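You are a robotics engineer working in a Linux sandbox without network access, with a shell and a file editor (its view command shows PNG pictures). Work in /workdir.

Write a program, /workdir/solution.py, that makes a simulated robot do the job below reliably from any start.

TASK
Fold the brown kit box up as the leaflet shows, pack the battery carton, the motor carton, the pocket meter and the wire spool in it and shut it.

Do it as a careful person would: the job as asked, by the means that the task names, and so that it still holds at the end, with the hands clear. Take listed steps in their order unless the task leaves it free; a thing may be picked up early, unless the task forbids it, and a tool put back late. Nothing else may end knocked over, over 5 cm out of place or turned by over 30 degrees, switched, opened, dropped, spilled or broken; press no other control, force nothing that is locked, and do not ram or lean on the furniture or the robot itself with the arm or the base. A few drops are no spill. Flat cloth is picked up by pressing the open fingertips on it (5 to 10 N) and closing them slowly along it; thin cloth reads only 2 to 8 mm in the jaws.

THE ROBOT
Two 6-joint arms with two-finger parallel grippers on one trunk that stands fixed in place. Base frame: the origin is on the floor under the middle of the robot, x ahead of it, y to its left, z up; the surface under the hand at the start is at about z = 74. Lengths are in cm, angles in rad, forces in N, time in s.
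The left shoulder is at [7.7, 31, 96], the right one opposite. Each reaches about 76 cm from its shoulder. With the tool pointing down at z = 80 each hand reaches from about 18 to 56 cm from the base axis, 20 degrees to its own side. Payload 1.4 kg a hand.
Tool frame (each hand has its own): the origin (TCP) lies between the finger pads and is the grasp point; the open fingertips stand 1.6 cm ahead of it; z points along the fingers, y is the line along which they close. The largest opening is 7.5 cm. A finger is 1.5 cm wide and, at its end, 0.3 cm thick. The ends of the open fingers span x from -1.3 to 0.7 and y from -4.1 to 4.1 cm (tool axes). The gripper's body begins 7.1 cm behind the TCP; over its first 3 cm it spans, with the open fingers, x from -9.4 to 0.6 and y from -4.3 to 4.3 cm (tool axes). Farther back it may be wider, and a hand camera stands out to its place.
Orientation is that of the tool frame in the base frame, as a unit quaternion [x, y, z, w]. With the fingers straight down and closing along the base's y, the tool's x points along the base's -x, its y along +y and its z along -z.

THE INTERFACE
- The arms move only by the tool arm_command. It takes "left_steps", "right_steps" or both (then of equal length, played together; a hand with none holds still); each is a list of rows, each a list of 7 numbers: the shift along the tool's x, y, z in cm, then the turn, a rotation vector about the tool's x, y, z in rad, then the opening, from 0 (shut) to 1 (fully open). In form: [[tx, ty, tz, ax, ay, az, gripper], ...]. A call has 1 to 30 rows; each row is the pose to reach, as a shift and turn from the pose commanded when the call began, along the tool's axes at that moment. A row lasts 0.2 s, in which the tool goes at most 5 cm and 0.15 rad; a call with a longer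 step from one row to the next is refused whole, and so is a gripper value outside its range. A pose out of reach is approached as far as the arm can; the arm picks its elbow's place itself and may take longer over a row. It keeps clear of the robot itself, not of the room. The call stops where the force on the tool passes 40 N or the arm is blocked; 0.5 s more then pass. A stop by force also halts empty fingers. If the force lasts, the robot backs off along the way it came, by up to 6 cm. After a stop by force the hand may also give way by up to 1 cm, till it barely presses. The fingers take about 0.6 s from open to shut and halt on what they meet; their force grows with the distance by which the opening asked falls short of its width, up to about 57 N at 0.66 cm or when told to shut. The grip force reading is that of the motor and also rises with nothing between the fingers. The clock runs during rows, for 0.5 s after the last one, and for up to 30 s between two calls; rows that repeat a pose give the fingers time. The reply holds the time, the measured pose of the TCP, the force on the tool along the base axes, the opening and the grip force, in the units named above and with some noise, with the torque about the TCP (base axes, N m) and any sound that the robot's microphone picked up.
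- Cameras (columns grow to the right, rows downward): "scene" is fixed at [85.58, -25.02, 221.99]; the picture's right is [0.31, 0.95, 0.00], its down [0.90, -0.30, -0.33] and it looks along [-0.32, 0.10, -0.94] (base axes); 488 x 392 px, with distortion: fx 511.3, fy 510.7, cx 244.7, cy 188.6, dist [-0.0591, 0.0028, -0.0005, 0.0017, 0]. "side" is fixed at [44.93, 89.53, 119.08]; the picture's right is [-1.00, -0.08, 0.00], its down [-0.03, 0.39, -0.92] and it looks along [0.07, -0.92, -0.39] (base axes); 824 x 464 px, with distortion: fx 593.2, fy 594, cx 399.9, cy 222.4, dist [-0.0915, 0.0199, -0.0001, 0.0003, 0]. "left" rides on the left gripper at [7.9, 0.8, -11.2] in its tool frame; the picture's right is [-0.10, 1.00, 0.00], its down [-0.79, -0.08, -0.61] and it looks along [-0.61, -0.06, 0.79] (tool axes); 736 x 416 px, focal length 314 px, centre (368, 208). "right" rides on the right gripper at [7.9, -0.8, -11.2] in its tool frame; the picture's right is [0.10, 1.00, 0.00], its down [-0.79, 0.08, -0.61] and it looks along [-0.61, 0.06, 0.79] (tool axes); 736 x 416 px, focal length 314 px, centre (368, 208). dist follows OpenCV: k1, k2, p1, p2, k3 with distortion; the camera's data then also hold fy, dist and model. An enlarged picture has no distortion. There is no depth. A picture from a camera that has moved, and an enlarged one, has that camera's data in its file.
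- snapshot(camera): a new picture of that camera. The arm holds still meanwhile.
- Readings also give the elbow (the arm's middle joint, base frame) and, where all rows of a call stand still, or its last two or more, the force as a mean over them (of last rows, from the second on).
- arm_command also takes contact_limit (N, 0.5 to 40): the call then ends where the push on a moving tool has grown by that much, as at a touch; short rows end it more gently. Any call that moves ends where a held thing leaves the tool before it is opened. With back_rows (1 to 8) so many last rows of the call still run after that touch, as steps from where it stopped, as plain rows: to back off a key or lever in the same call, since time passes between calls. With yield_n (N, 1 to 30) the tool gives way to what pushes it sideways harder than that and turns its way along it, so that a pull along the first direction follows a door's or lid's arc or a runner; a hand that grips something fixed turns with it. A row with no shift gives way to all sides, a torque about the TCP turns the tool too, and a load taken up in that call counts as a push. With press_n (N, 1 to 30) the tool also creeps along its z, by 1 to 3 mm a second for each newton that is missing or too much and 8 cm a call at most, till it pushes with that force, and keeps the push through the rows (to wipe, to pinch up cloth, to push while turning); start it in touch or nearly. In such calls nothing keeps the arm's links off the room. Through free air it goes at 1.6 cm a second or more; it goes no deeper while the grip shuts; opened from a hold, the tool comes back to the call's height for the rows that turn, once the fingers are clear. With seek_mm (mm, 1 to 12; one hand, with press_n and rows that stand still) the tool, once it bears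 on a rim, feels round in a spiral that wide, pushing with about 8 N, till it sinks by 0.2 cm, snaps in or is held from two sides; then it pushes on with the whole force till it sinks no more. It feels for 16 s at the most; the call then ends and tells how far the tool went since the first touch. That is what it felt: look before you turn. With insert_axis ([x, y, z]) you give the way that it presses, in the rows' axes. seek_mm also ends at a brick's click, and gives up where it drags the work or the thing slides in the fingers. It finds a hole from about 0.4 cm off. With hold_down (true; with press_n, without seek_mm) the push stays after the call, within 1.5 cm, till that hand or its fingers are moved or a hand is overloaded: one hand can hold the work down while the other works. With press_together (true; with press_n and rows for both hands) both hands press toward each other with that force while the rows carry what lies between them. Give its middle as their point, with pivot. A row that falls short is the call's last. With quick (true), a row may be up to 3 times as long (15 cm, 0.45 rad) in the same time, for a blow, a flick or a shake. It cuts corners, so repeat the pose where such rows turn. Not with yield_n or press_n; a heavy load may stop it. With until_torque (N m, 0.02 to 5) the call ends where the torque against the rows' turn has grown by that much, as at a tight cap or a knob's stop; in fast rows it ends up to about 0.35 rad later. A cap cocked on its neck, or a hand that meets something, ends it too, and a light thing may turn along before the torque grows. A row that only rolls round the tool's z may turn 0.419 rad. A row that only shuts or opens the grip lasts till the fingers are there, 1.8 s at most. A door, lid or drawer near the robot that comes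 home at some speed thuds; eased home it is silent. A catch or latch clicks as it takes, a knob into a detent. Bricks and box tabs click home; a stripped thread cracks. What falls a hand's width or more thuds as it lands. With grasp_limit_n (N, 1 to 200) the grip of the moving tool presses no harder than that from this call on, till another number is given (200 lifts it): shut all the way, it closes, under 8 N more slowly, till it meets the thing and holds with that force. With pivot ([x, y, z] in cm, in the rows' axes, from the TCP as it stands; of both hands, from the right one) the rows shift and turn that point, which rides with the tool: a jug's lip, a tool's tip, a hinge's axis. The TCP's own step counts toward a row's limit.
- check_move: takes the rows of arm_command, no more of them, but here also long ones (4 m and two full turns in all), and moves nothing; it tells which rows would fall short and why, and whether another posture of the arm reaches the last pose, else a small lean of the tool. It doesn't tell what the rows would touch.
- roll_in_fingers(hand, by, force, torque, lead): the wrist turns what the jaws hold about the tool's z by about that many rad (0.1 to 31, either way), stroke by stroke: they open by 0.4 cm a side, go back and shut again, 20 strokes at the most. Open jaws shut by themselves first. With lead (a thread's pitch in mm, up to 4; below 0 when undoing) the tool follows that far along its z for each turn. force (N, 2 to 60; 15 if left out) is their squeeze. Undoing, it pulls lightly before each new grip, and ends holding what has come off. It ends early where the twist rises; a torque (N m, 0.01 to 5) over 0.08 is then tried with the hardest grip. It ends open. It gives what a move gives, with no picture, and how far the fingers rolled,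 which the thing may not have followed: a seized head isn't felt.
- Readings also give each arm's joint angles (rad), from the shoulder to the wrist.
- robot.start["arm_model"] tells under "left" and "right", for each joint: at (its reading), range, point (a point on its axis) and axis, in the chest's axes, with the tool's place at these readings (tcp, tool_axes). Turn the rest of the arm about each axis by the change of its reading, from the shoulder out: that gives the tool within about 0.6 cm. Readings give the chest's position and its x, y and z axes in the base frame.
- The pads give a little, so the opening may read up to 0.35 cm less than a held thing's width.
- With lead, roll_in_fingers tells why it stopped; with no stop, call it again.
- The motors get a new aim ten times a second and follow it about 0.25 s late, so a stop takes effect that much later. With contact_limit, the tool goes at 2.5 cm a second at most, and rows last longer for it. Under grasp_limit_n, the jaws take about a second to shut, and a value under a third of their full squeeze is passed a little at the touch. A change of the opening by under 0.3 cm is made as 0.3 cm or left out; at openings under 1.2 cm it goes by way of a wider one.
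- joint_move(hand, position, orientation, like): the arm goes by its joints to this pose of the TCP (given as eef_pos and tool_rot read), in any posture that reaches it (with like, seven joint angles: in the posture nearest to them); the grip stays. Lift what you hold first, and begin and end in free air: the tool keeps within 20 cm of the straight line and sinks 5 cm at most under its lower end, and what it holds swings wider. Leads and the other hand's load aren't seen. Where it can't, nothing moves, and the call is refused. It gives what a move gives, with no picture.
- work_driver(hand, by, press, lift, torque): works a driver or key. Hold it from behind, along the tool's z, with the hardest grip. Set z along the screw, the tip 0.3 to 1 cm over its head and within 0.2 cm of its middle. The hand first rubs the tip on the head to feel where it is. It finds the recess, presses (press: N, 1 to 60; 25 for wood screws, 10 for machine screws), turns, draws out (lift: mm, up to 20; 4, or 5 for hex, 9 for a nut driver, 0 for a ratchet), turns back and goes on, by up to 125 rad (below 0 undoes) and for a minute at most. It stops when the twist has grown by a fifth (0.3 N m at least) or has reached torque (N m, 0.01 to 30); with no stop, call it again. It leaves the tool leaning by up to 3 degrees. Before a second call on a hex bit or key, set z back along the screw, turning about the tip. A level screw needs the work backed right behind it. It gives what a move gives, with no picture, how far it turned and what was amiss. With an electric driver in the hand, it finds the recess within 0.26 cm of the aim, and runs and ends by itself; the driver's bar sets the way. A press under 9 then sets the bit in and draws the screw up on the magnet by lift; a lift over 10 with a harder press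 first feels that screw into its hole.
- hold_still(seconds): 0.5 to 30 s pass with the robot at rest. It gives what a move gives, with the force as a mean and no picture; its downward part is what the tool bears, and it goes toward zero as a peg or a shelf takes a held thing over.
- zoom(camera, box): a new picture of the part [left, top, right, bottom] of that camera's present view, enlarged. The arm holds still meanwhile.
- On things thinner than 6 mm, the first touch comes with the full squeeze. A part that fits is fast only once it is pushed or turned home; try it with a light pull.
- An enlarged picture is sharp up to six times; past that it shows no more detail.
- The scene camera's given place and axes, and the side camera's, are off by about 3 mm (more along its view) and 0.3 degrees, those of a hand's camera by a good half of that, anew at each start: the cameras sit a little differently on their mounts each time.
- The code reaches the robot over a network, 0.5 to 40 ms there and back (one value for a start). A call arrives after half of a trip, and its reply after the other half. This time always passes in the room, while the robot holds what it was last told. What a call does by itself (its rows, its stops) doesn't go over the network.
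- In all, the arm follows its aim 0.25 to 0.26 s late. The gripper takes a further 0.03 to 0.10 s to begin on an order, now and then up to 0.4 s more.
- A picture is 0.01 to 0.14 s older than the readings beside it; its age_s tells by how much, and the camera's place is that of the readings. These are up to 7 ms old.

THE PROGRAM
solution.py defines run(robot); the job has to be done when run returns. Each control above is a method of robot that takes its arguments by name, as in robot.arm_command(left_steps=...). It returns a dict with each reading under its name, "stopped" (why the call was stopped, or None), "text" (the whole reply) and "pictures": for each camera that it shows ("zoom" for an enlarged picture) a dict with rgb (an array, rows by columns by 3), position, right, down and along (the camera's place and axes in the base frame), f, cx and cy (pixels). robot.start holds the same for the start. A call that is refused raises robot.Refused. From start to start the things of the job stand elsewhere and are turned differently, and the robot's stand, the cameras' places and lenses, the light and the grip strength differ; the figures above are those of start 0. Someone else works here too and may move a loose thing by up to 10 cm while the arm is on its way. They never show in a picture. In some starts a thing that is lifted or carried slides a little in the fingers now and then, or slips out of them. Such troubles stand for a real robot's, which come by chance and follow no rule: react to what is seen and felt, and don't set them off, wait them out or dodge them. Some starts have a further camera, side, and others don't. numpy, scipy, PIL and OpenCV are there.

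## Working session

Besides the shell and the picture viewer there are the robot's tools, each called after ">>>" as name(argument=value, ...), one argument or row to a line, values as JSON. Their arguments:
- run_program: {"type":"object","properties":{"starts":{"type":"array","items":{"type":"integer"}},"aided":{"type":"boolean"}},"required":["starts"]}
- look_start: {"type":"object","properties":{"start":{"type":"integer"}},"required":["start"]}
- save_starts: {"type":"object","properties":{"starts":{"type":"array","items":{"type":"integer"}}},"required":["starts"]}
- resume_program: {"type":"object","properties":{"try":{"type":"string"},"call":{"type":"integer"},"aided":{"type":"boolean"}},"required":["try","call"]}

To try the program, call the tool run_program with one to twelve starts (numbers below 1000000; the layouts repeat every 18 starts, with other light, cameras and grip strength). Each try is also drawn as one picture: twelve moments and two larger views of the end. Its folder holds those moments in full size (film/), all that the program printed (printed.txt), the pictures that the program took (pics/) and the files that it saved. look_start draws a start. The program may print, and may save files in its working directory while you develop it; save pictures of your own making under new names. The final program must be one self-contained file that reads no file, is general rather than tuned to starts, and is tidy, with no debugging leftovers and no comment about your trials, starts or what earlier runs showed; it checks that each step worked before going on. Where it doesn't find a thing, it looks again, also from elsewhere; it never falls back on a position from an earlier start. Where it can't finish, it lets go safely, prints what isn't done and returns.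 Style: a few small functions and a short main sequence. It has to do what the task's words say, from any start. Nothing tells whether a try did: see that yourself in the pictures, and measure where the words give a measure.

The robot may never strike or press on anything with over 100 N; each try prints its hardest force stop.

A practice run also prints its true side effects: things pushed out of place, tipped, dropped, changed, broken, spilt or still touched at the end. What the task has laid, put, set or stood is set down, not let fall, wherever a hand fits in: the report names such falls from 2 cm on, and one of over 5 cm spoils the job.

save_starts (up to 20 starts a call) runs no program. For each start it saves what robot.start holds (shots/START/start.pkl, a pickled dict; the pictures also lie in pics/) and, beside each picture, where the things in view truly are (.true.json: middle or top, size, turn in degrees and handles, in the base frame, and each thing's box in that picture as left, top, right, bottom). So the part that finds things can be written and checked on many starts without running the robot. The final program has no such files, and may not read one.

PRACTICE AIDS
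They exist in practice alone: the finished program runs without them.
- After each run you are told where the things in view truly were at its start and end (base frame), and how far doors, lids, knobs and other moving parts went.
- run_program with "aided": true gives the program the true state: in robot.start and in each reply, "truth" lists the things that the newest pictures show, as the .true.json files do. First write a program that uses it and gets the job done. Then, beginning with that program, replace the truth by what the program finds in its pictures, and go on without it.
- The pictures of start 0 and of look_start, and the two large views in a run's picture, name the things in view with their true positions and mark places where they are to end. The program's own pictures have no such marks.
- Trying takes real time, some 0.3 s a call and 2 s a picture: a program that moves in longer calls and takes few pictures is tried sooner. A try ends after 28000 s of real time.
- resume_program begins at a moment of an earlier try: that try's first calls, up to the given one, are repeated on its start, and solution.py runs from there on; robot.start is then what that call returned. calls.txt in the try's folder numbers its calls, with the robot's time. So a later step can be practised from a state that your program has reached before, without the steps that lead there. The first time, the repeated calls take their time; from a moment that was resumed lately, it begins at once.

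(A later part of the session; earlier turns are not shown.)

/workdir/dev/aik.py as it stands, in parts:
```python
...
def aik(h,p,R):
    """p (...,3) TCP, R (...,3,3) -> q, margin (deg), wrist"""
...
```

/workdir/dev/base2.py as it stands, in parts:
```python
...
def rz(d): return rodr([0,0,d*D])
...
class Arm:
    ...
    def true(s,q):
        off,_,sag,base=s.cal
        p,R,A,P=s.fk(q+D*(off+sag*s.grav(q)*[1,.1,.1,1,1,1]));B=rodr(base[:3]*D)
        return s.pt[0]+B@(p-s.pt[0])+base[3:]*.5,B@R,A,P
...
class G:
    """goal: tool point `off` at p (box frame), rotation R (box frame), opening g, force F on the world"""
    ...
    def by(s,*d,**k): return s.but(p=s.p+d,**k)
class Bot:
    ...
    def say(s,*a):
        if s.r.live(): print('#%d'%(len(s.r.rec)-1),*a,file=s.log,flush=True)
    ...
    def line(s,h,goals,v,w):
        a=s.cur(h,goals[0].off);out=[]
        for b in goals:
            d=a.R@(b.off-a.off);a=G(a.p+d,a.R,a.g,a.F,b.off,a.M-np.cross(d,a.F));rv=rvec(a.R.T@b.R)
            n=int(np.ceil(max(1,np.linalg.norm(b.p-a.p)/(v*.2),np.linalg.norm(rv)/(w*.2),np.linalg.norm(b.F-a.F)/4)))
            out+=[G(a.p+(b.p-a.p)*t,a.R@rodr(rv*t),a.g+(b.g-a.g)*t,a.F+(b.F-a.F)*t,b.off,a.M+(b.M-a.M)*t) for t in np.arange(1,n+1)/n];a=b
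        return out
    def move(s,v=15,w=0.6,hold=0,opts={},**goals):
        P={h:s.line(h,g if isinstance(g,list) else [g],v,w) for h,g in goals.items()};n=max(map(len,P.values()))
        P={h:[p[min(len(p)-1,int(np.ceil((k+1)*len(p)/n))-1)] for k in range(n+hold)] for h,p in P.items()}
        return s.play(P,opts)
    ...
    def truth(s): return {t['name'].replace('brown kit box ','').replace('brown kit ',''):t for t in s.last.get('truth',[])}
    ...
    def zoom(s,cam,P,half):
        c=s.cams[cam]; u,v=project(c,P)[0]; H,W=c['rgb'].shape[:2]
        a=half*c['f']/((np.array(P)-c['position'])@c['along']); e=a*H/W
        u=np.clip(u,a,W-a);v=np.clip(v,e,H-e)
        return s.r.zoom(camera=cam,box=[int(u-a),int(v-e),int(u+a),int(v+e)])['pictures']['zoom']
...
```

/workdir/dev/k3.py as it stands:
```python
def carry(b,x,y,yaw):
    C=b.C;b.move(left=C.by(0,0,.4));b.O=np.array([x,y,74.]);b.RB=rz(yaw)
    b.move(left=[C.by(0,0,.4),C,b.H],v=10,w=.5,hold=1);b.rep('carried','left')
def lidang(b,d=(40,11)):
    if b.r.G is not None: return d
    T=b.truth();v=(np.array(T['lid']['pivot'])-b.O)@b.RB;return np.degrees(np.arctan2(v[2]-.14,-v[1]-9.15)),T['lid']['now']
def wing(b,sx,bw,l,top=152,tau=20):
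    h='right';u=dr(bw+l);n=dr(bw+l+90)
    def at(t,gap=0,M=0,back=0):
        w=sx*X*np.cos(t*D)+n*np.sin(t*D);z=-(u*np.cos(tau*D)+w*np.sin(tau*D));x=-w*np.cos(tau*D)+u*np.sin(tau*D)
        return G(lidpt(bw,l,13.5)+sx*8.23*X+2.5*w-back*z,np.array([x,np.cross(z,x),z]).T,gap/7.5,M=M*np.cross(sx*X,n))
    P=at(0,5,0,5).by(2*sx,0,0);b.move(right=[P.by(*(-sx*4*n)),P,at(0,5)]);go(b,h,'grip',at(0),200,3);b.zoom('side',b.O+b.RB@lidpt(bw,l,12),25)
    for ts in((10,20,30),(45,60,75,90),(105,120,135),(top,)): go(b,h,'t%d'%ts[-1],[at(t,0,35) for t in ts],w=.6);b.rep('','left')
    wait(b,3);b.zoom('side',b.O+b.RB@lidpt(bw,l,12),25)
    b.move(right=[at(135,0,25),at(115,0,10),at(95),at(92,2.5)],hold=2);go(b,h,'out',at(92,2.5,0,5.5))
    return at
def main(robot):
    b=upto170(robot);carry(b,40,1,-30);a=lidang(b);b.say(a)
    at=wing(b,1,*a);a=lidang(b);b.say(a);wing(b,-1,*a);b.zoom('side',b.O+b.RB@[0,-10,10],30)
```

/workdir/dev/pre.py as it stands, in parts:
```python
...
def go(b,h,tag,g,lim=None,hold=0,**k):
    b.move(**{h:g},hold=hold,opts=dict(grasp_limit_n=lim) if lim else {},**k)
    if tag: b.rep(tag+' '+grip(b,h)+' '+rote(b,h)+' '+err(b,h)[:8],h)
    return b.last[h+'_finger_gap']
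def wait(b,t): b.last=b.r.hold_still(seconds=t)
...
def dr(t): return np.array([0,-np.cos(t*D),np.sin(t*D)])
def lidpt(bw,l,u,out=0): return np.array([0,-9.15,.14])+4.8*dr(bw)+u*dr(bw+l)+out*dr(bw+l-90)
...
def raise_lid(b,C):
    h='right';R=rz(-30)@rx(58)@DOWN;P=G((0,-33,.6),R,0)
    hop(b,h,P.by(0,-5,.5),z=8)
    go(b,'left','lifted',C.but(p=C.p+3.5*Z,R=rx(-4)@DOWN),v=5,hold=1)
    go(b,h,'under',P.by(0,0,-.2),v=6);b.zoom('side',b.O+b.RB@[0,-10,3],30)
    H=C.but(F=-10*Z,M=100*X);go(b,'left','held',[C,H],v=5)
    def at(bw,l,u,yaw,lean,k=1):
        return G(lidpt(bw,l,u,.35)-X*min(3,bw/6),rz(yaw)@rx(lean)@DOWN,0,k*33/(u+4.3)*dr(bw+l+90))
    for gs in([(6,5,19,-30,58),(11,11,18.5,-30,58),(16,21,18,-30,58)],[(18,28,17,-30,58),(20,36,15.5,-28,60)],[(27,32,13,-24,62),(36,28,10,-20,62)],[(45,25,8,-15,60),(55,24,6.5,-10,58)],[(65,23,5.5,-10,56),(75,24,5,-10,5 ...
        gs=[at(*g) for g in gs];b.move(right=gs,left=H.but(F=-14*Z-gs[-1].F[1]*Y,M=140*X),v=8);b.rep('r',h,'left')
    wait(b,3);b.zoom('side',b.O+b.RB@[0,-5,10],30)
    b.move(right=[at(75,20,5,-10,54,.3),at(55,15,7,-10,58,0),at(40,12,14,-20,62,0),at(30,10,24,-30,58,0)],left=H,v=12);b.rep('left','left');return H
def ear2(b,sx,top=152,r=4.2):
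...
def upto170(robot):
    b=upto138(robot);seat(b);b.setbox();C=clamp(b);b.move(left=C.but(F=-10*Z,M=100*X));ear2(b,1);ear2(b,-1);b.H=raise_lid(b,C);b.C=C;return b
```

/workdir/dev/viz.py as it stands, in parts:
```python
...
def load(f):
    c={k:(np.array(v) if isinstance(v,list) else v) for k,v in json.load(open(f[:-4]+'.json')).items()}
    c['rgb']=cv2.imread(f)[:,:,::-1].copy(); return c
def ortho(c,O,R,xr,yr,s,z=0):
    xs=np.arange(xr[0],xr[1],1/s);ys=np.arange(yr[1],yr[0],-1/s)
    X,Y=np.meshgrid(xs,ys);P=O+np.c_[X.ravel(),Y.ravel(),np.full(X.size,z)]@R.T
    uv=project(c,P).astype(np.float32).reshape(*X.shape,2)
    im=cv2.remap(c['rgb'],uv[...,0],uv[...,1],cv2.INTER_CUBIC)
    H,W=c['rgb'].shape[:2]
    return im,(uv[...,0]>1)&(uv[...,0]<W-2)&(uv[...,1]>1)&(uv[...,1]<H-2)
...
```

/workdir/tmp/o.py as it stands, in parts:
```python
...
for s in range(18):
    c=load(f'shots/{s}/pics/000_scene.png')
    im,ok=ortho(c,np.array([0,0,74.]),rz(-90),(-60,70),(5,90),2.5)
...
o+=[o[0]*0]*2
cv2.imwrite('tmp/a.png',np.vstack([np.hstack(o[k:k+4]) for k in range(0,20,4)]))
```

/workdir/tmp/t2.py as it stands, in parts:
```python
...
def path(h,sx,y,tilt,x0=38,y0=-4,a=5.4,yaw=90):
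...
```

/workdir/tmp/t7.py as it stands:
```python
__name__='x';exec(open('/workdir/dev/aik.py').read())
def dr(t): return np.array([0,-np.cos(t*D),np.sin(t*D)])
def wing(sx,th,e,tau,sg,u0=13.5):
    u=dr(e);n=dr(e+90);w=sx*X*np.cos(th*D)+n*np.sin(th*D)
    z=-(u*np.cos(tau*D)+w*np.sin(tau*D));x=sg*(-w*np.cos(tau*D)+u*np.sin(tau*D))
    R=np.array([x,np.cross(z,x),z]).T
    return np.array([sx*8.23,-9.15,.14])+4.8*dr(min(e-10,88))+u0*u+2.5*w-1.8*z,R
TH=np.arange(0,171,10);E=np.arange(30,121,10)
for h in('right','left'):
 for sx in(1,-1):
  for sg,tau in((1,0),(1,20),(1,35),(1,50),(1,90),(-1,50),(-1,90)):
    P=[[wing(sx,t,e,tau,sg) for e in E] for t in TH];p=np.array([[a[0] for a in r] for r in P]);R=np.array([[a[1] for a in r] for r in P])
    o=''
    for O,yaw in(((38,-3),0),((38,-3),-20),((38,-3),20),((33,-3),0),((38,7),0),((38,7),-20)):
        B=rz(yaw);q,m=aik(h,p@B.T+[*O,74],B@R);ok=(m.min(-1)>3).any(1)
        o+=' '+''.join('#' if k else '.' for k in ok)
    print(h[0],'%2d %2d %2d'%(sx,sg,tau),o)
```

>>> resume_program(
  try="074_start17",
  call=170,
  aided=true,
)

```text
start 17: the program crashed; ended at 390 s after 2 calls; force stops 0; side effects: kit box front is still touched; kit box inner is still touched; picture: runs/075_start17/film.png
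truly, at the start (base frame, cm): brown kit box middle [40.8, 5.0, 74.1], turned -178.0 degrees; battery carton middle [63.6, 24.4, 74.8], turned -121.0 degrees; brown kit box inside top [40.9, 4.9, 74.3], turned -178.0 degrees; motor carton middle [29.4, 28.1, 75.1], turned -89.0 degrees; pocket meter middle [60.7, 7.6, 75.0], turned 176.0 degrees; wire spool middle [37.8, 31.6, 75.0], turned 59.0 degrees; brown kit box right back ear middle [30.1, -6.8, 74.1], turned to 0.0 degrees (shut 90.0, open 0.0); brown kit box right side middle [29.8, 4.7, 74.1], turned to 0.0 degrees (shut 90.0, open 0.0); brown kit box right front ear middle [29.5, 16.5, 74.1], turned to -0.0 degrees (shut 90.0, open 0.0); brown kit box inner wall middle [40.4, 22.0, 74.1], turned to 0.0 degrees (shut 90.0, open 0.0); brown kit box wall top middle [40.5, 19.3, 74.1], turned to -0.0 degrees (shut 90.0, open 0.0); brown kit box front wall middle [40.5, 16.6, 74.1], turned to -0.0 degrees (shut 90.0, open 0.0); brown kit box back wall middle [41.2, -6.5, 74.1], turned to -0.0 degrees (shut 90.0, open 0.0); brown kit box right lid wing middle [31.4, -18.2, 74.1], turned to 0.0 degrees (shut 90.0, open 0.0); brown kit box lid middle [41.5, -17.6, 74.1], turned to 0.0 degrees (shut 90.0, open 0.0); brown kit box left front ear middle [51.6, 17.1, 74.1], turned to -0.0 degrees (shut 90.0, open 0.0)
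truly, at the end (base frame, cm): brown kit box middle [39.8, 0.7, 74.1], turned 149.0 degrees; battery carton middle [63.6, 24.4, 74.8], turned -121.0 degrees; brown kit box inside top [39.8, 0.6, 74.3], turned 149.0 degrees; motor carton middle [29.4, 28.1, 75.1], turned -89.0 degrees; pocket meter middle [60.7, 7.6, 75.0], turned 176.0 degrees; wire spool middle [37.8, 31.6, 75.0], turned 59.0 degrees; brown kit box inner wall middle [44.2, 8.0, 76.6], turned to 92.4 degrees (shut 90.0, open 0.0); brown kit box front wall middle [44.5, 8.6, 76.6], turned to 90.4 degrees (shut 90.0, open 0.0); brown kit box wall top middle [44.3, 8.2, 79.0], turned to 88.2 degrees (shut 90.0, open 0.0); brown kit box left side middle [47.3, -3.7, 76.6], turned to 89.1 degrees (shut 90.0, open 0.0); brown kit box right side middle [32.4, 5.1, 76.6], turned to 89.2 degrees (shut 90.0, open 0.0); brown kit box lid flap middle [26.8, -21.3, 91.6], turned to 1.1 degrees (shut 90.0, open 0.0); brown kit box left back ear middle [40.6, -9.8, 76.6], turned to 93.4 degrees (shut 90.0, open 0.0); brown kit box right back ear middle [30.3, -3.6, 76.6], turned to 96.4 degrees (shut 90.0, open 0.0); brown kit box left lid wing middle [38.9, -20.6, 83.9], turned to 0.2 degrees (shut 90.0, open 0.0); brown kit box back wall middle [34.2, -8.8, 75.6], turned to 37.9 degrees (shut 90.0, open 0.0)
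truly, parts that move: brown kit box right back ear turns from 90 (shut) to 0 (open) degrees: 0 at the start, 0 to 96.4 on the way, 96.4 at the end; brown kit box right side turns from 90 (shut) to 0 (open) degrees: 0 at the start, 0 to 89.2 on the way, 89.2 at the end; brown kit box right front ear turns from 90 (shut) to 0 (open) degrees: -0 at the start, -0 to -0 on the way, -0 at the end; brown kit box inner wall turns from 90 (shut) to 0 (open) degrees: 0 at the start, 0 to 92.4 on the way, 92.4 at the end; brown kit box wall top turns from 90 (shut) to 0 (open) degrees: -0 at the start, -0 to 88.9 on the way, 88.2 at the end; brown kit box front wall turns from 90 (shut) to 0 (open) degrees: -0 at the start, -0 to 90.5 on the way, 90.4 at the end; brown kit box back wall turns from 90 (shut) to 0 (open) degrees: -0 at the start, -0 to 90.7 on the way, 37.9 at the end; brown kit box right lid wing turns from 90 (shut) to 0 (open) degrees: 0 at the start, 0 to 0.2 on the way, 0.2 at the end
Traceback (most recent call last):
  File "solution.py", line 152, in run
    try: main(R)
         ~~~~^^^
  File "solution.py", line 487, in main
    b=upto170(robot);carry(b,40,1,-30);a=lidang(b);b.say(a)
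                                         ~~~~~~^^^
  File "solution.py", line 475, in lidang
    T=b.truth();v=(np.array(T['lid']['pivot'])-b.O)@b.RB;return np.degrees(np.arctan2(v[2]-.14,-v[1]-9.15)),T['lid']['now']
                            ~^^^^^^^
KeyError: 'lid'
```

```bash
cd /workdir; ./L 075 6
```

```text
/workdir/runs/075_start17
#170 left b~40 L=11 B-0.3,0.3,-0.0 y-5 t0 |l 0.1,9.3,0.97 e0.1,0.5,0.1 F-1,-0,12
#172 carried BW=38 B-0.0,-0.4,-0.0 y-31 t0 |l 0.4,8.7,0.97 e0.4,-0.1,0.1 F3,-2,12
                                         ~~~~~~^^^
  File "solution.py", line 475, in lidang
    T=b.truth();v=(np.array(T['lid']['pivot'])-b.O)@b.RB;return np.degrees(np.arctan2(v[2]-.14,-v[1]-9.15)),T['lid']['now']
                            ~^^^^^^^
KeyError: 'lid'
```

```bash
cd /workdir; python3 - <<'E'
s=open('dev/k3.py').read()
s=s.replace("if b.r.G is not None: return d","if b.r.G is not None or 'lid' not in b.truth(): return d").replace("d=(40,11)","d=(38,10)")
open('dev/k3.py','w').write(s)
E
./mk k3 17 074 170 >/dev/null
```

```text
(no output)
```

>>> resume_program(
  try="074_start17",
  call=170,
  aided=true,
)

```text
start 17: the program ran to its end; ended at 414 s after 14 calls; force stops 0; side effects: kit box front is still touched; kit box inner is still touched; picture: runs/076_start17/film.png
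truly, at the start (base frame, cm): brown kit box middle [40.8, 5.0, 74.1], turned -178.0 degrees; battery carton middle [63.6, 24.4, 74.8], turned -121.0 degrees; brown kit box inside top [40.9, 4.9, 74.3], turned -178.0 degrees; motor carton middle [29.4, 28.1, 75.1], turned -89.0 degrees; pocket meter middle [60.7, 7.6, 75.0], turned 176.0 degrees; wire spool middle [37.8, 31.6, 75.0], turned 59.0 degrees; brown kit box right back ear middle [30.1, -6.8, 74.1], turned to 0.0 degrees (shut 90.0, open 0.0); brown kit box right side middle [29.8, 4.7, 74.1], turned to 0.0 degrees (shut 90.0, open 0.0); brown kit box right front ear middle [29.5, 16.5, 74.1], turned to -0.0 degrees (shut 90.0, open 0.0); brown kit box inner wall middle [40.4, 22.0, 74.1], turned to 0.0 degrees (shut 90.0, open 0.0); brown kit box wall top middle [40.5, 19.3, 74.1], turned to -0.0 degrees (shut 90.0, open 0.0); brown kit box front wall middle [40.5, 16.6, 74.1], turned to -0.0 degrees (shut 90.0, open 0.0); brown kit box back wall middle [41.2, -6.5, 74.1], turned to -0.0 degrees (shut 90.0, open 0.0); brown kit box right lid wing middle [31.4, -18.2, 74.1], turned to 0.0 degrees (shut 90.0, open 0.0); brown kit box lid middle [41.5, -17.6, 74.1], turned to 0.0 degrees (shut 90.0, open 0.0); brown kit box left front ear middle [51.6, 17.1, 74.1], turned to -0.0 degrees (shut 90.0, open 0.0)
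truly, at the end (base frame, cm): brown kit box middle [39.8, 0.8, 74.1], turned 149.0 degrees; battery carton middle [63.6, 24.4, 74.8], turned -121.0 degrees; brown kit box inside top [39.7, 0.7, 74.3], turned 149.0 degrees; motor carton middle [29.4, 28.1, 75.1], turned -89.0 degrees; pocket meter middle [60.7, 7.6, 75.0], turned 176.0 degrees; wire spool middle [37.8, 31.6, 75.0], turned 59.0 degrees; brown kit box inner wall middle [44.2, 8.1, 76.6], turned to 92.4 degrees (shut 90.0, open 0.0); brown kit box front wall middle [44.5, 8.7, 76.6], turned to 90.4 degrees (shut 90.0, open 0.0); brown kit box wall top middle [44.3, 8.3, 79.0], turned to 88.3 degrees (shut 90.0, open 0.0); brown kit box right front ear middle [39.4, 11.4, 76.6], turned to 89.9 degrees (shut 90.0, open 0.0); brown kit box right lid wing middle [21.3, -10.2, 83.8], turned to 0.2 degrees (shut 90.0, open 0.0); brown kit box left side middle [47.2, -3.7, 76.6], turned to 89.1 degrees (shut 90.0, open 0.0); brown kit box right side middle [32.3, 5.3, 76.6], turned to 89.2 degrees (shut 90.0, open 0.0); brown kit box lid flap middle [26.3, -21.3, 91.4], turned to -1.4 degrees (shut 90.0, open 0.0); brown kit box lid middle [30.0, -15.2, 83.5], turned to 11.1 degrees (shut 90.0, open 0.0); brown kit box left back ear middle [40.4, -9.7, 76.6], turned to 93.4 degrees (shut 90.0, open 0.0)
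truly, parts that move: brown kit box right back ear turns from 90 (shut) to 0 (open) degrees: 0 at the start, 0 to 96.4 on the way, 96.4 at the end; brown kit box right side turns from 90 (shut) to 0 (open) degrees: 0 at the start, 0 to 89.2 on the way, 89.2 at the end; brown kit box right front ear turns from 90 (shut) to 0 (open) degrees: -0 at the start, -0 to 89.9 on the way, 89.9 at the end; brown kit box inner wall turns from 90 (shut) to 0 (open) degrees: 0 at the start, 0 to 92.5 on the way, 92.4 at the end; brown kit box wall top turns from 90 (shut) to 0 (open) degrees: -0 at the start, -0 to 88.9 on the way, 88.3 at the end; brown kit box front wall turns from 90 (shut) to 0 (open) degrees: -0 at the start, -0 to 90.5 on the way, 90.4 at the end; brown kit box back wall turns from 90 (shut) to 0 (open) degrees: -0 at the start, -0 to 38 on the way, 36.9 at the end; brown kit box right lid wing turns from 90 (shut) to 0 (open) degrees: 0 at the start, 0 to 0.2 on the way, 0.2 at the end
ERR short
```

```bash
cd /workdir; ./L 076 6
```

```text
/workdir/runs/076_start17
#170 left b~40 L=11 B-0.3,0.3,-0.0 y-5 t0 |l 0.1,9.3,0.97 e0.1,0.5,0.1 F-1,-0,12
#172 carried BW=38 B-0.0,-0.4,-0.0 y-31 t0 |l 0.4,8.7,1.03 e0.4,-0.1,0.1 F3,-2,12
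#172 (38, 10)
#174 grip gap0.20 f53.7 r-1.5,-0.6,-0.5 err 0.4  b~36 L=13 B-0.0,-0.4,-0.0 y-31 t0 |r 10.5,-22.1,13.29 e-0.3,-0.1,0.2 F0,-1,1
#176 t30 gap0.20 f53.9 r-1.3,-1.1,0.1 err 0.8  b~37 LLWg=30 B-0.0,-0.4,-0.0 y-30 t0 |r 10.3,-21.1,14.08 e-0.1,-0.0,0.1 F0,-2,0
#176  b~37  B-0.0,-0.4,-0.0 y-30 t0 |l 0.4,8.7,1.03 e0.4,-0.1,0.1 F2,-1,10
#177 t90 gap0.20 f53.6 r-1.4,-1.8,1.3 err 0.6  b~37 LLWg=91 B-0.0,-0.4,-0.0 y-30 t0 |r 8.3,-20.1,14.96 e0.1,0.0,0.2 F4,1,2
#177  b~37  B-0.0,-0.4,-0.0 y-30 t0 |l 0.4,8.7,1.03 e0.4,-0.1,0.1 F3,-2,11
#178 t135 gap0.20 f54.0 r-1.7,-1.7,1.7 err 0.4  b~38 LLWg=137 B-0.1,-0.3,-0.0 y-31 t0 |r 6.4,-20.5,14.62 e-0.0,0.1,0.3 F3,3,1
#178  b~38  B-0.1,-0.3,-0.0 y-31 t0 |l 0.4,8.8,1.03 e0.4,0.0,0.1 F3,-2,11
#179 t152 gap0.20 f53.8 r-1.8,-0.9,0.5 err 0.5  b~37 LLWg=152 LF=-14 B-0.1,-0.3,-0.0 y-31 t0 |r 6.0,-21.1,14.15 e-0.0,-0.0,0.2 F2,2,1
#179  b~37  B-0.1,-0.3,-0.0 y-31 t0 |l 0.4,8.8,1.03 e0.4,0.0,0.1 F3,-2,11
#183 out gap2.51 f0.1 r-2.3,-0.7,-0.2 err 0.5  b~37 LLWg=87 L=11 LF=-1 B-0.1,-0.3,-0.0 y-31 t0 |r 7.7,-22.1,19.85 e-0.4,0.1,-0.0 F-2,0,-3
#183 (np.float64(34.662881653412185), 11.1)
#184 !! ["right hand out of reach, approached as far as the arm can: row 17 (row 17: the arm would meet the robot's body; short by 3.2 cm and 0.017 rad)"] None
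ERR short
```

```bash
cd /workdir; cat > tmp/t8.py <<'E'
exec(open('/workdir/tmp/t7.py').read().split("TH=")[0])
def hand(g):
    h=g/2;S=[]
    for s in(-1,1):
        for x,y,z,r in((.1,.1,1.3,.4),(-.3,.3,0,.9),(-1,.5,-2,1.3),(-.5,1,-4.5,1.3),(-3,1,-4.3,1.3),(-6,1,-5.8,1.2),(-8.3,1,-6.3,1.2),(-.5,1,-6.3,1.2)): S.append((x,s*(h+y),z,r))
        for x in(-.9,-4.4,-8): S.append((x,s*2.8,-8,1.7))
    for z in(-10,-13,-16,-19): S.append((-4.4,0,z,3))
    for x,r in((1,.9),(3,.9),(5,.9),(8.6,1.9)): S.append((x,-.1*x,-12,r))
    return np.array(S)
def plate(p,R,g=0):
    S=hand(g);P=p[:,None]+np.einsum('nij,kj->nki',R,S[:,:3])
    return (np.linalg.norm(np.maximum(np.abs(P-[6,0,85.5])-[11.5,42,3.8],0),axis=2)-S[:,3]).min(1)
TH=np.arange(0,161,10)
if __name__=='x':
 for O,yaw in(((40,0),0),((40,0),-10),((40,0),-20),((36,0),0),((36,0),-10),((36,8),-10),((33,-3),0),((33,8),0),((33,15),0)):
  for e in(50,60,70):
    o='%9s %3d e%2d'%(O,yaw,e)
    for sx,taus in((1,(10,20)),(-1,(10,20,30))):
      for tau in taus:
        P=[wing(sx,t,e,tau,1) for t in TH];p=np.array([a[0] for a in P]);R=np.array([a[1] for a in P])
        B=rz(yaw);p=p@B.T+[*O,74];q,m=aik('right',p,B@R);c=plate(p,B@R,4)
        o+=' '+''.join('P' if d<2 else '#' if k.min()>8 else '+' if k.min()>3 else str(k.argmin()+1) for k,d in zip(m,c))
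    print(o)
E
python3 tmp/t8.py; python3 - <<'E'
import json,glob
for s in range(18):
    d={}
    for f in glob.glob(f'/workdir/shots/{s}/pics/*.true.json'):
        for t in json.load(open(f))['things']: d[t['name']]=t
    print(s,[ (k,v['centre'],v.get('size'),v.get('yaw')) for k,v in d.items() if 'box' not in k and k not in('battery carton','motor carton','pocket meter','wire spool')][:2])
E
```

```text
  (40, 0)   0 e50 333334+######6666 33333344#####+666 P6666+########### PPP6+############ PPP+##########+44
  (40, 0)   0 e60 3333334+#####+666 33333334+#####666 6666+############ P66+############# PP6##########+444
  (40, 0)   0 e70 333333334#####666 3333333334####+66 666+############# 66+###########+++ 66#########+44444
  (40, 0) -10 e50 ##############666 44444+#########66 PP6+############# PPP############## PPPP#############
  (40, 0) -10 e60 ++++##########+66 3333344+#######+6 66############### P+############### PP##############+
  (40, 0) -10 e70 4444444+#######+6 333333344+######6 6+############### 6################ ###########++4444
  (40, 0) -20 e50 ###############+6 ################6 PPPPP############ PPPPPP########### PPPPPP###########
  (40, 0) -20 e60 ################6 +++++###########+ ################# PP############### PPP##############
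  (40, 0) -20 e70 ################+ 44444444+######## ################# ################# ###########+++++#
  (36, 0)   0 e50 444++########6666 333344+######+666 PP666+########### PPP6############# PPPP############+
  (36, 0)   0 e60 4444++#######+666 3333344+######+66 6666############# P66############## PP############+++
  (36, 0)   0 e70 4334444+######+66 333333344######66 666############## 66############### 6###########+4444
  (36, 0) -10 e50 ##############666 444+###########66 PPPPPP########### PPPPPP########### PPPPPPP##########
  (36, 0) -10 e60 ###############66 44444+#########+6 PP############### PPP############## PPPP#############
  (36, 0) -10 e70 #+++###########+6 44444444+#######6 +################ ################# ############+++++
  (36, 8) -10 e50 ################6 ################+ PPPPPP########### PPPPPP########### PPPPPPP##########
  (36, 8) -10 e60 ################6 +4444++########## PP############### PPP############## PPPP#############
  (36, 8) -10 e70 ##+++++#########+ 433333344+####### ################# ################# #########++4444++
 (33, -3)   0 e50 4+++########+6666 44444+#######6666 PPPPP6+########## PPPPPP########### PPPPPP##########+
 (33, -3)   0 e60 ++++#########+666 444444+#######666 6666+############ PPP############## PPPP###########++
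 (33, -3)   0 e70 4444++########666 3334444+#######66 666############## 66############### 6############++++
  (33, 8)   0 e50 ##############+66 44444+#########+6 PPPPP############ PPPPPP########### PPPPPP###########
  (33, 8)   0 e60 ###############66 4333444+########6 6+############### PPP############## PPPP#############
  (33, 8)   0 e70 444444++########6 333333334+######6 6################ ################# ##########++44444
 (33, 15)   0 e50 ################6 44344+##########+ PPPPP############ PPPPPP########### PPPPPP###########
 (33, 15)   0 e60 ###+############6 33333333+#######+ +################ PPP############## PPPP#############
 (33, 15)   0 e70 333333333+######+ 33333333334###### ################# ################# ########+44444444
0 []
1 []
2 []
3 []
4 []
5 []
6 []
7 []
8 []
9 []
10 []
11 []
12 []
13 []
14 []
15 []
16 []
17 []
```

```bash
cd /workdir; python3 - <<'E'
import sys;sys.path.insert(0,'dev')
from viz import *
ims=[]
for s in (11,1,15,16,12,0):
    c=load(f'shots/{s}/pics/000_scene.png');im,_=ortho(c,np.array([0,0,74.]),rz(-90),(-60,60),(5,95),4)
    im=np.ascontiguousarray(im[:,:,::-1])
    for x in range(10,95,10):
        v=int((95-x)*4);cv2.line(im,(0,v),(8,v),(0,255,255),1);cv2.putText(im,str(x),(10,v+4),0,.35,(0,255,255),1)
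        for y in range(-50,51,10): cv2.circle(im,(int((60-y)*4),v),1,(255,0,0) if y else (0,0,255),-1)
    cv2.putText(im,str(s),(450,20),0,.6,(0,255,255),2);ims.append(im)
cv2.imwrite('tmp/a.png',np.vstack([np.hstack(ims[:3]),np.hstack(ims[3:])]))
E
ls shots/11/pics shots/1/pics
```

```text
shots/1/pics:
000_left.json
000_left.png
000_left.true.json
000_right.json
000_right.png
000_right.true.json
000_scene.json
000_scene.png
000_scene.true.json
000_side.json
000_side.png
000_side.true.json

shots/11/pics:
000_left.json
000_left.png
000_left.true.json
000_right.json
000_right.png
000_right.true.json
000_scene.json
000_scene.png
000_scene.true.json
000_side.json
000_side.png
000_side.true.json
```

View /workdir/tmp/a.png

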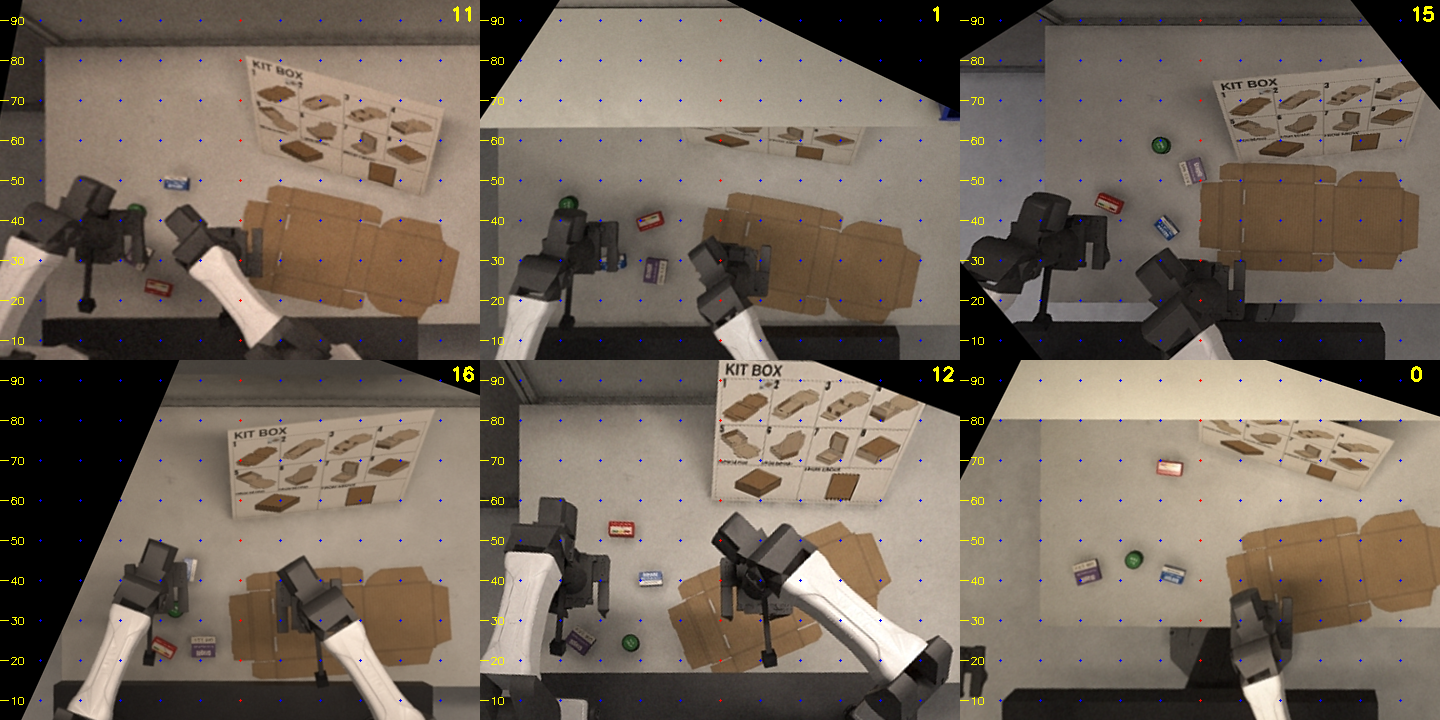

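```bash
cd /workdir; cat > tmp/t9.py <<'E'
s=open('/workdir/tmp/t8.py').read().split("if __name__")[0];exec(s)
def flap(th,e,tau,sg,x0=0):
    u=dr(e);w=dr(e+th);z=-(w*np.cos(tau*D)-X*np.sin(tau*D));x=sg*(X*np.cos(tau*D)+w*np.sin(tau*D))
    return np.array([x0,-9.15,.14])+4.8*dr(40)+17.35*u+1.2*w-1.8*z,np.array([x,np.cross(z,x),z]).T
TH=np.arange(0,141,10)
for O,yaw in(((40,0),-20),((40,0),0),((38,-3),0),((38,-3),15)):
  for e in(40,50,60):
    o='%9s %3d e%2d'%(O,yaw,e)
    for sg,tau in((-1,0),(-1,20),(-1,40),(1,0),(1,20),(1,40)):
        P=[flap(t,e,tau,sg) for t in TH];p=np.array([a[0] for a in P]);R=np.array([a[1] for a in P])
        B=rz(yaw);p=p@B.T+[*O,74];q,m=aik('right',p,B@R);c=plate(p,B@R,4)
        o+=' '+''.join('P' if d<2 else '#' if k.min()>8 else '+' if k.min()>3 else str(k.argmin()+1) for k,d in zip(m,c))
    print(o)
E
python3 tmp/t9.py
```

```text
  (40, 0) -20 e40 ########+444444 ##########+4444 PP########PPPPP 666666666644444 PP6666666++4444 PPPPPPPPPPPPPPP
  (40, 0) -20 e50 #######44444444 ########+444444 ##########44PPP 666666664444444 6666666++444444 PPP666++##+44PP
  (40, 0) -20 e60 #####4444444433 ######+44444444 ########44444PP 666666444444444 666666+44444444 666+++##+4444PP
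  (40, 0)   0 e40 #########+44444 ############+44 #############+4 666666666666444 666666666666644 666666666666664
  (40, 0)   0 e50 #######+4444433 ###########4444 ############+44 666666666644444 666666666666444 666666666666644
  (40, 0)   0 e60 #####+444433333 #########444444 ###########+444 666666666444444 666666666644444 666666666666444
 (38, -3)   0 e40 ##########+4444 #############44 #############+4 666666666666444 6666666666666+4 6666666666666PP
 (38, -3)   0 e50 ########+444444 ###########+444 ############+44 666666666664444 666666666666444 6666666666666PP
 (38, -3)   0 e60 ######+44444444 #########+44444 ###########+444 666666666444444 666666666664444 666666666666PPP
 (38, -3)  15 e40 444+########444 #############+5 ##############4 666666666666644 666666666666664 666666666666644
 (38, -3)  15 e50 44+#######44444 ############+44 #############44 666666666666444 666666666666644 666666666666+44
 (38, -3)  15 e60 44++##++4444444 ############444 ############444 666666666664444 666666666666444 666666666666444
```

```bash
cd /workdir; python3 - <<'E'
s=open('dev/pre.py').read()
s=s.replace("[(85,26,4.6,-10,52),(92,33,4.5,-10,50)]","[(85,26,4.6,-10,52),(92,33,4.5,-10,50),(92,47,4.5,-10,45)]")
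s=s.replace("b.move(right=[at(75,20,5,-10,54,.3),at(55,15,7,-10,58,0),at(40,12,14,-20,62,0),at(30,10,24,-30,58,0)],left=H,v=12)","b.move(right=[at(75,30,5,-10,54,.3),at(55,22,7,-10,58,0),at(40,15,14,-20,62,0),at(36,15,23,-30,55,0)],left=H,v=12)")
open('dev/pre.py','w').write(s)
s=open('dev/k3.py').read()
s=s[:s.index('def main')].replace('d=(38,10)','d=(40,20)').replace('tau=20','tau=15')
s+='''def flap(b,bw,l,top=100,tau=20):
    h='right'
    def at(t,gap=0,M=0,back=0,drop=0):
        e=bw+l-drop;w=dr(e+t);z=-(w*np.cos(tau*D)-X*np.sin(tau*D));x=-(X*np.cos(tau*D)+w*np.sin(tau*D))
        return G(lidpt(bw-drop/2,l-drop/2,17.35)+1.3*w-back*z,np.array([x,np.cross(z,x),z]).T,gap/7.5,M=-M*X)
    return at
def doflap(b,at):
    h='right';b.move(right=[at(0,5,0,4.5),at(0,5)]);go(b,h,'grip',at(0),200,3)
    for ts in((10,20,30),(45,60,75),(90,100)): go(b,h,'t%d'%ts[-1],[at(t,0,35,0,t/5) for t in ts],w=.6)
    wait(b,3);b.zoom('side',b.O+b.RB@[0,-15,12],25)
    b.move(right=[at(80,0,20,0,16),at(55,0,0,0,5),at(50,3,0,0,5)],hold=2);go(b,h,'out',at(50,3,0,4.5,5))
def main(robot):
    b=upto170(robot);carry(b,40,0,-20);a=lidang(b);b.say(a)
    wing(b,1,*a);a=lidang(b);b.say(a);wing(b,-1,*a);a=lidang(b);doflap(b,flap(b,*a));b.zoom('side',b.O+b.RB@[0,-10,10],30)
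'''
open('dev/k3.py','w').write(s)
E
./mk k3 17 074 166; tail -30 tmp/log.txt | cut -c1-150 | grep -i "far\|short"
```

```text
L body [44. -3. 80.  2.] R finger [44. -7. 80.  1.]
arm-arm min 1.3 at call 119; calls under: [119 120]
plateL min 1.3 at call 86; calls under: [86]
plateR min 2.2 at call 27; calls under: []
tableL min -2.6 at call 43; calls under: [43 44 45 46 47 49 50 57 58 59 60 61]
tableR min -5.9 at call 13; calls under: [ 2  3 11 12 13 14 15 17 18 19 20 21]
Traceback (most recent call last):
RuntimeError: IK short right 1.93 [-0.22  0.88  0.96  1.52  1.   -0.02] at [ 14.02 -25.46  17.1 ]
```

```bash
cd /workdir; python3 - <<'E'
s=open('dev/k3.py').read()
s=s.replace("P=at(0,5,0,5).by(2*sx,0,0);b.move(right=[P.by(*(-sx*4*n)),P,at(0,5)])","P=at(0,5,0,3.5);b.move(right=[P.by(*(-sx*4*n)),P,at(0,5)] if sx>0 else [at(80,4,0,5.5).by(*n),at(30,4,0,5.5).by(*n),P,at(0,5)])").replace("wing(b,1,*a)","wing(b,1,a[0]-3,a[1]-3)")
open('dev/k3.py','w').write(s)
E
./mk k3 17 074 166; tail -30 tmp/log.txt | cut -c1-150 | grep -i "far\|short"
```

```text
L body [44. -3. 80.  2.] R finger [44. -7. 80.  1.]
arm-arm min 1.3 at call 119; calls under: [119 120]
plateL min 1.3 at call 86; calls under: [86]
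plateR min 0.6 at call 171; calls under: [171]
tableL min -2.6 at call 43; calls under: [43 44 45 46 47 49 50 57 58 59 60 61]
tableR min -5.9 at call 13; calls under: [ 2  3 11 12 13 14 15 17 18 19 20 21]
```

>>> resume_program(
  try="074_start17",
  call=166,
  aided=true,
)

```text
start 17: the program ran to its end; ended at 410 s after 17 calls; force stops 0; side effects: kit box front is still touched; kit box inner is still touched; picture: runs/077_start17/film.png
truly, at the start (base frame, cm): brown kit box middle [40.8, 5.0, 74.1], turned -178.0 degrees; battery carton middle [63.6, 24.4, 74.8], turned -121.0 degrees; brown kit box inside top [40.9, 4.9, 74.3], turned -178.0 degrees; motor carton middle [29.4, 28.1, 75.1], turned -89.0 degrees; pocket meter middle [60.7, 7.6, 75.0], turned 176.0 degrees; wire spool middle [37.8, 31.6, 75.0], turned 59.0 degrees; brown kit box right back ear middle [30.1, -6.8, 74.1], turned to 0.0 degrees (shut 90.0, open 0.0); brown kit box right side middle [29.8, 4.7, 74.1], turned to 0.0 degrees (shut 90.0, open 0.0); brown kit box right front ear middle [29.5, 16.5, 74.1], turned to -0.0 degrees (shut 90.0, open 0.0); brown kit box inner wall middle [40.4, 22.0, 74.1], turned to 0.0 degrees (shut 90.0, open 0.0); brown kit box wall top middle [40.5, 19.3, 74.1], turned to -0.0 degrees (shut 90.0, open 0.0); brown kit box front wall middle [40.5, 16.6, 74.1], turned to -0.0 degrees (shut 90.0, open 0.0); brown kit box back wall middle [41.2, -6.5, 74.1], turned to -0.0 degrees (shut 90.0, open 0.0); brown kit box right lid wing middle [31.4, -18.2, 74.1], turned to 0.0 degrees (shut 90.0, open 0.0); brown kit box lid middle [41.5, -17.6, 74.1], turned to 0.0 degrees (shut 90.0, open 0.0); brown kit box left front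 ear middle [51.6, 17.1, 74.1], turned to -0.0 degrees (shut 90.0, open 0.0)
truly, at the end (base frame, cm): brown kit box middle [39.8, 0.0, 74.1], turned 159.0 degrees; battery carton middle [63.6, 24.4, 74.8], turned -121.0 degrees; brown kit box inside top [39.8, -0.2, 74.3], turned 159.0 degrees; motor carton middle [29.4, 28.1, 75.1], turned -89.0 degrees; pocket meter middle [60.7, 7.6, 75.0], turned 176.0 degrees; wire spool middle [37.8, 31.6, 75.0], turned 59.0 degrees; brown kit box inner wall middle [42.9, 7.9, 76.6], turned to 92.3 degrees (shut 90.0, open 0.0); brown kit box front wall middle [43.1, 8.5, 76.6], turned to 90.4 degrees (shut 90.0, open 0.0); brown kit box wall top middle [43.0, 8.2, 79.0], turned to 88.4 degrees (shut 90.0, open 0.0); brown kit box left front ear middle [48.4, 6.2, 76.6], turned to 89.9 degrees (shut 90.0, open 0.0); brown kit box lid flap middle [29.7, -26.4, 88.6], turned to -1.0 degrees (shut 90.0, open 0.0); brown kit box left side middle [48.0, -3.1, 76.6], turned to 89.1 degrees (shut 90.0, open 0.0); brown kit box right side middle [31.7, 3.1, 76.6], turned to 89.2 degrees (shut 90.0, open 0.0); brown kit box left lid wing middle [42.0, -22.6, 82.0], turned to 0.7 degrees (shut 90.0, open 0.0); brown kit box lid middle [32.6, -18.8, 81.8], turned to 14.7 degrees (shut 90.0, open 0.0); brown kit box left back ear middle [42.3, -10.2, 76.6], turned to 93.4 degrees (shut 90.0, open 0.0)
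truly, parts that move: brown kit box right back ear turns from 90 (shut) to 0 (open) degrees: 0 at the start, 0 to 96.4 on the way, 96.3 at the end; brown kit box right side turns from 90 (shut) to 0 (open) degrees: 0 at the start, 0 to 89.2 on the way, 89.2 at the end; brown kit box right front ear turns from 90 (shut) to 0 (open) degrees: -0 at the start, -0 to -0 on the way, -0 at the end; brown kit box inner wall turns from 90 (shut) to 0 (open) degrees: 0 at the start, 0 to 92.5 on the way, 92.3 at the end; brown kit box wall top turns from 90 (shut) to 0 (open) degrees: -0 at the start, -0 to 88.9 on the way, 88.4 at the end; brown kit box front wall turns from 90 (shut) to 0 (open) degrees: -0 at the start, -0 to 90.5 on the way, 90.4 at the end; brown kit box back wall turns from 90 (shut) to 0 (open) degrees: -0 at the start, -0 to 90.7 on the way, 90.7 at the end; brown kit box right lid wing turns from 90 (shut) to 0 (open) degrees: 0 at the start, 0 to 0.2 on the way, 0.2 at the end
ERR IK short right 1.14 [ 0.64 -1.52  2.92  1.03  1.37 -1.66] at [-11.63 -26.22  15.09]
```

```bash
cd /workdir; ./L 077 6 | cut -c1-170
```

```text
/workdir/runs/077_start17
#166 r b~73 BW=73 B-0.3,0.3,-0.0 y-5 t0 |r -3.5,-9.8,10.05 e-0.5,0.2,0.3 F-1,-2,1 |l 0.0,9.0,0.93 e0.0,0.2,0.0 F1,1,13
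#167 r b~91 BW=91 L=39 B-0.3,0.3,-0.0 y-5 t0 |r -3.5,-6.1,8.20 e-0.5,-0.3,0.1 F-6,-7,6 |l 0.0,9.1,0.92 e0.0,0.3,0.0 F1,1,14
#170 left b~40 L=17 LF=-1 B-0.3,0.4,-0.0 y-5 t0 |l 0.1,9.3,1.02 e0.1,0.5,0.1 F3,-1,10
#172 carried b~40  B-0.1,-0.3,-0.0 y-21 t0 |l 0.3,8.8,1.01 e0.3,0.0,0.1 F2,-1,10
#172 (np.float64(37.72263343591849), 16.7)
#174 grip gap0.00 f39.5 r-1.4,-1.4,-1.5 err 1.4  b~19 L=34 B-0.2,-0.2,-0.0 y-21 t0 |r 10.9,-22.8,14.23 e0.2,-0.7,1.3 F3,-4,4
#176 t30 gap0.00 f39.3 r-3.3,-3.6,0.6 err 1.5  b~18 L=36 B-0.2,-0.1,-0.0 y-21 t0 |r 11.0,-22.4,14.42 e0.6,-1.3,0.6 F-3,-5,4
#176  b~18  B-0.2,-0.1,-0.0 y-21 t0 |l 0.3,9.0,1.04 e0.3,0.2,0.1 F4,-3,9
#177 t90 gap0.00 f39.5 r-1.6,-2.6,1.6 err 0.4  b~26 L=15 B-0.2,-0.1,-0.0 y-21 t0 |r 8.6,-20.1,14.90 e0.3,0.1,0.3 F3,1,-0
#177  b~26  B-0.2,-0.1,-0.0 y-21 t0 |l 0.3,9.0,1.04 e0.3,0.2,0.1 F2,-2,11
#178 t135 gap0.00 f39.0 r-1.7,-2.4,1.7 err 0.3  b~26  B-0.2,-0.1,-0.0 y-21 t0 |r 6.8,-20.4,14.77 e0.3,0.3,0.6 F2,1,1
#178  b~26  B-0.2,-0.1,-0.0 y-21 t0 |l 0.3,8.9,1.03 e0.3,0.1,0.1 F3,-2,11
#179 t152 gap0.00 f39.3 r-1.9,-2.7,1.5 err 0.3  b~26  B-0.2,-0.1,-0.0 y-21 t0 |r 6.2,-20.8,14.37 e0.2,0.3,0.6 F2,1,-0
#179  b~26  B-0.2,-0.1,-0.0 y-21 t0 |l 0.3,8.9,1.03 e0.3,0.1,0.1 F3,-0,10
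#183 out gap2.51 f0.0 r-2.4,-0.5,-0.2 err 0.5  b~26  B-0.2,-0.1,-0.0 y-21 t0 |r 7.7,-22.4,19.58 e-0.4,0.2,0.0 F1,1,-2
#183 (np.float64(25.087000372533403), 14.7)
ERR IK short right 1.14 [ 0.64 -1.52  2.92  1.03  1.37 -1.66] at [-11.63 -26.22  15.09]
```

View /workdir/tmp/a.png

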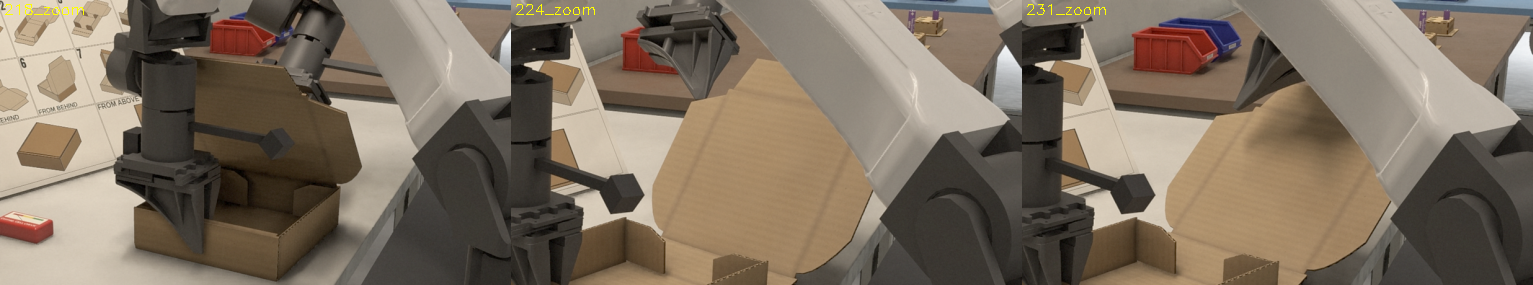

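```bash
cd /workdir; python3 - <<'E'
s=open('dev/k3.py').read()
s=s.replace("P=at(0,5,0,3.5);b.move(right=[P.by(*(-sx*4*n)),P,at(0,5)] if sx>0 else [at(80,4,0,5.5).by(*n),at(30,4,0,5.5).by(*n),P,at(0,5)])",
"t0=0 if sx>0 else 20;P=at(t0,7,0,3.8);b.move(right=[P.by(*(-sx*5*n)),P,at(t0,7)] if sx>0 else [at(80,4,0,5.5).by(*n),at(50,4,0,5.5).by(*n),P,at(t0,7)])")
s=s.replace("go(b,h,'grip',at(0),200,3);b.zoom('side',b.O+b.RB@lidpt(bw,l,12),25)","go(b,h,'grip',[at(t0,1.5),at(t0)],200,3);b.zoom('side',b.O+b.RB@lidpt(bw,l,12),25)").replace("for ts in((10,20,30),(45,60,75,90),(105,120,135),(top,))","for ts in((30,45,60,75,90),(105,120,135,top))")
s=s.replace('d=(40,20)','d=(39,17)')
s=s[:s.index('def main')]+'''def main(robot):
    b=upto170(robot);carry(b,40,1,-28);a=lidang(b);b.say(a)
    wing(b,1,*a);carry(b,41,0,-12);a=lidang(b);b.say(a);wing(b,-1,*a);a=lidang(b);doflap(b,flap(b,*a));b.zoom('side',b.O+b.RB@[0,-10,10],30)
'''
open('dev/k3.py','w').write(s)
E
./mk k3 17 077 170; tail -30 tmp/log.txt | cut -c1-150 | grep -i "far\|short"
```

```text
L body [44. -3. 80.  2.] R finger [44. -7. 80.  1.]
arm-arm min 1.3 at call 119; calls under: [119 120]
plateL min 1.3 at call 86; calls under: [86]
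plateR min 1.7 at call 171; calls under: []
tableL min -2.6 at call 43; calls under: [43 44 45 46 47 49 50 57 58 59 60 61]
tableR min -5.9 at call 13; calls under: [ 2  3 11 12 13 14 15 17 18 19 20 21]
```

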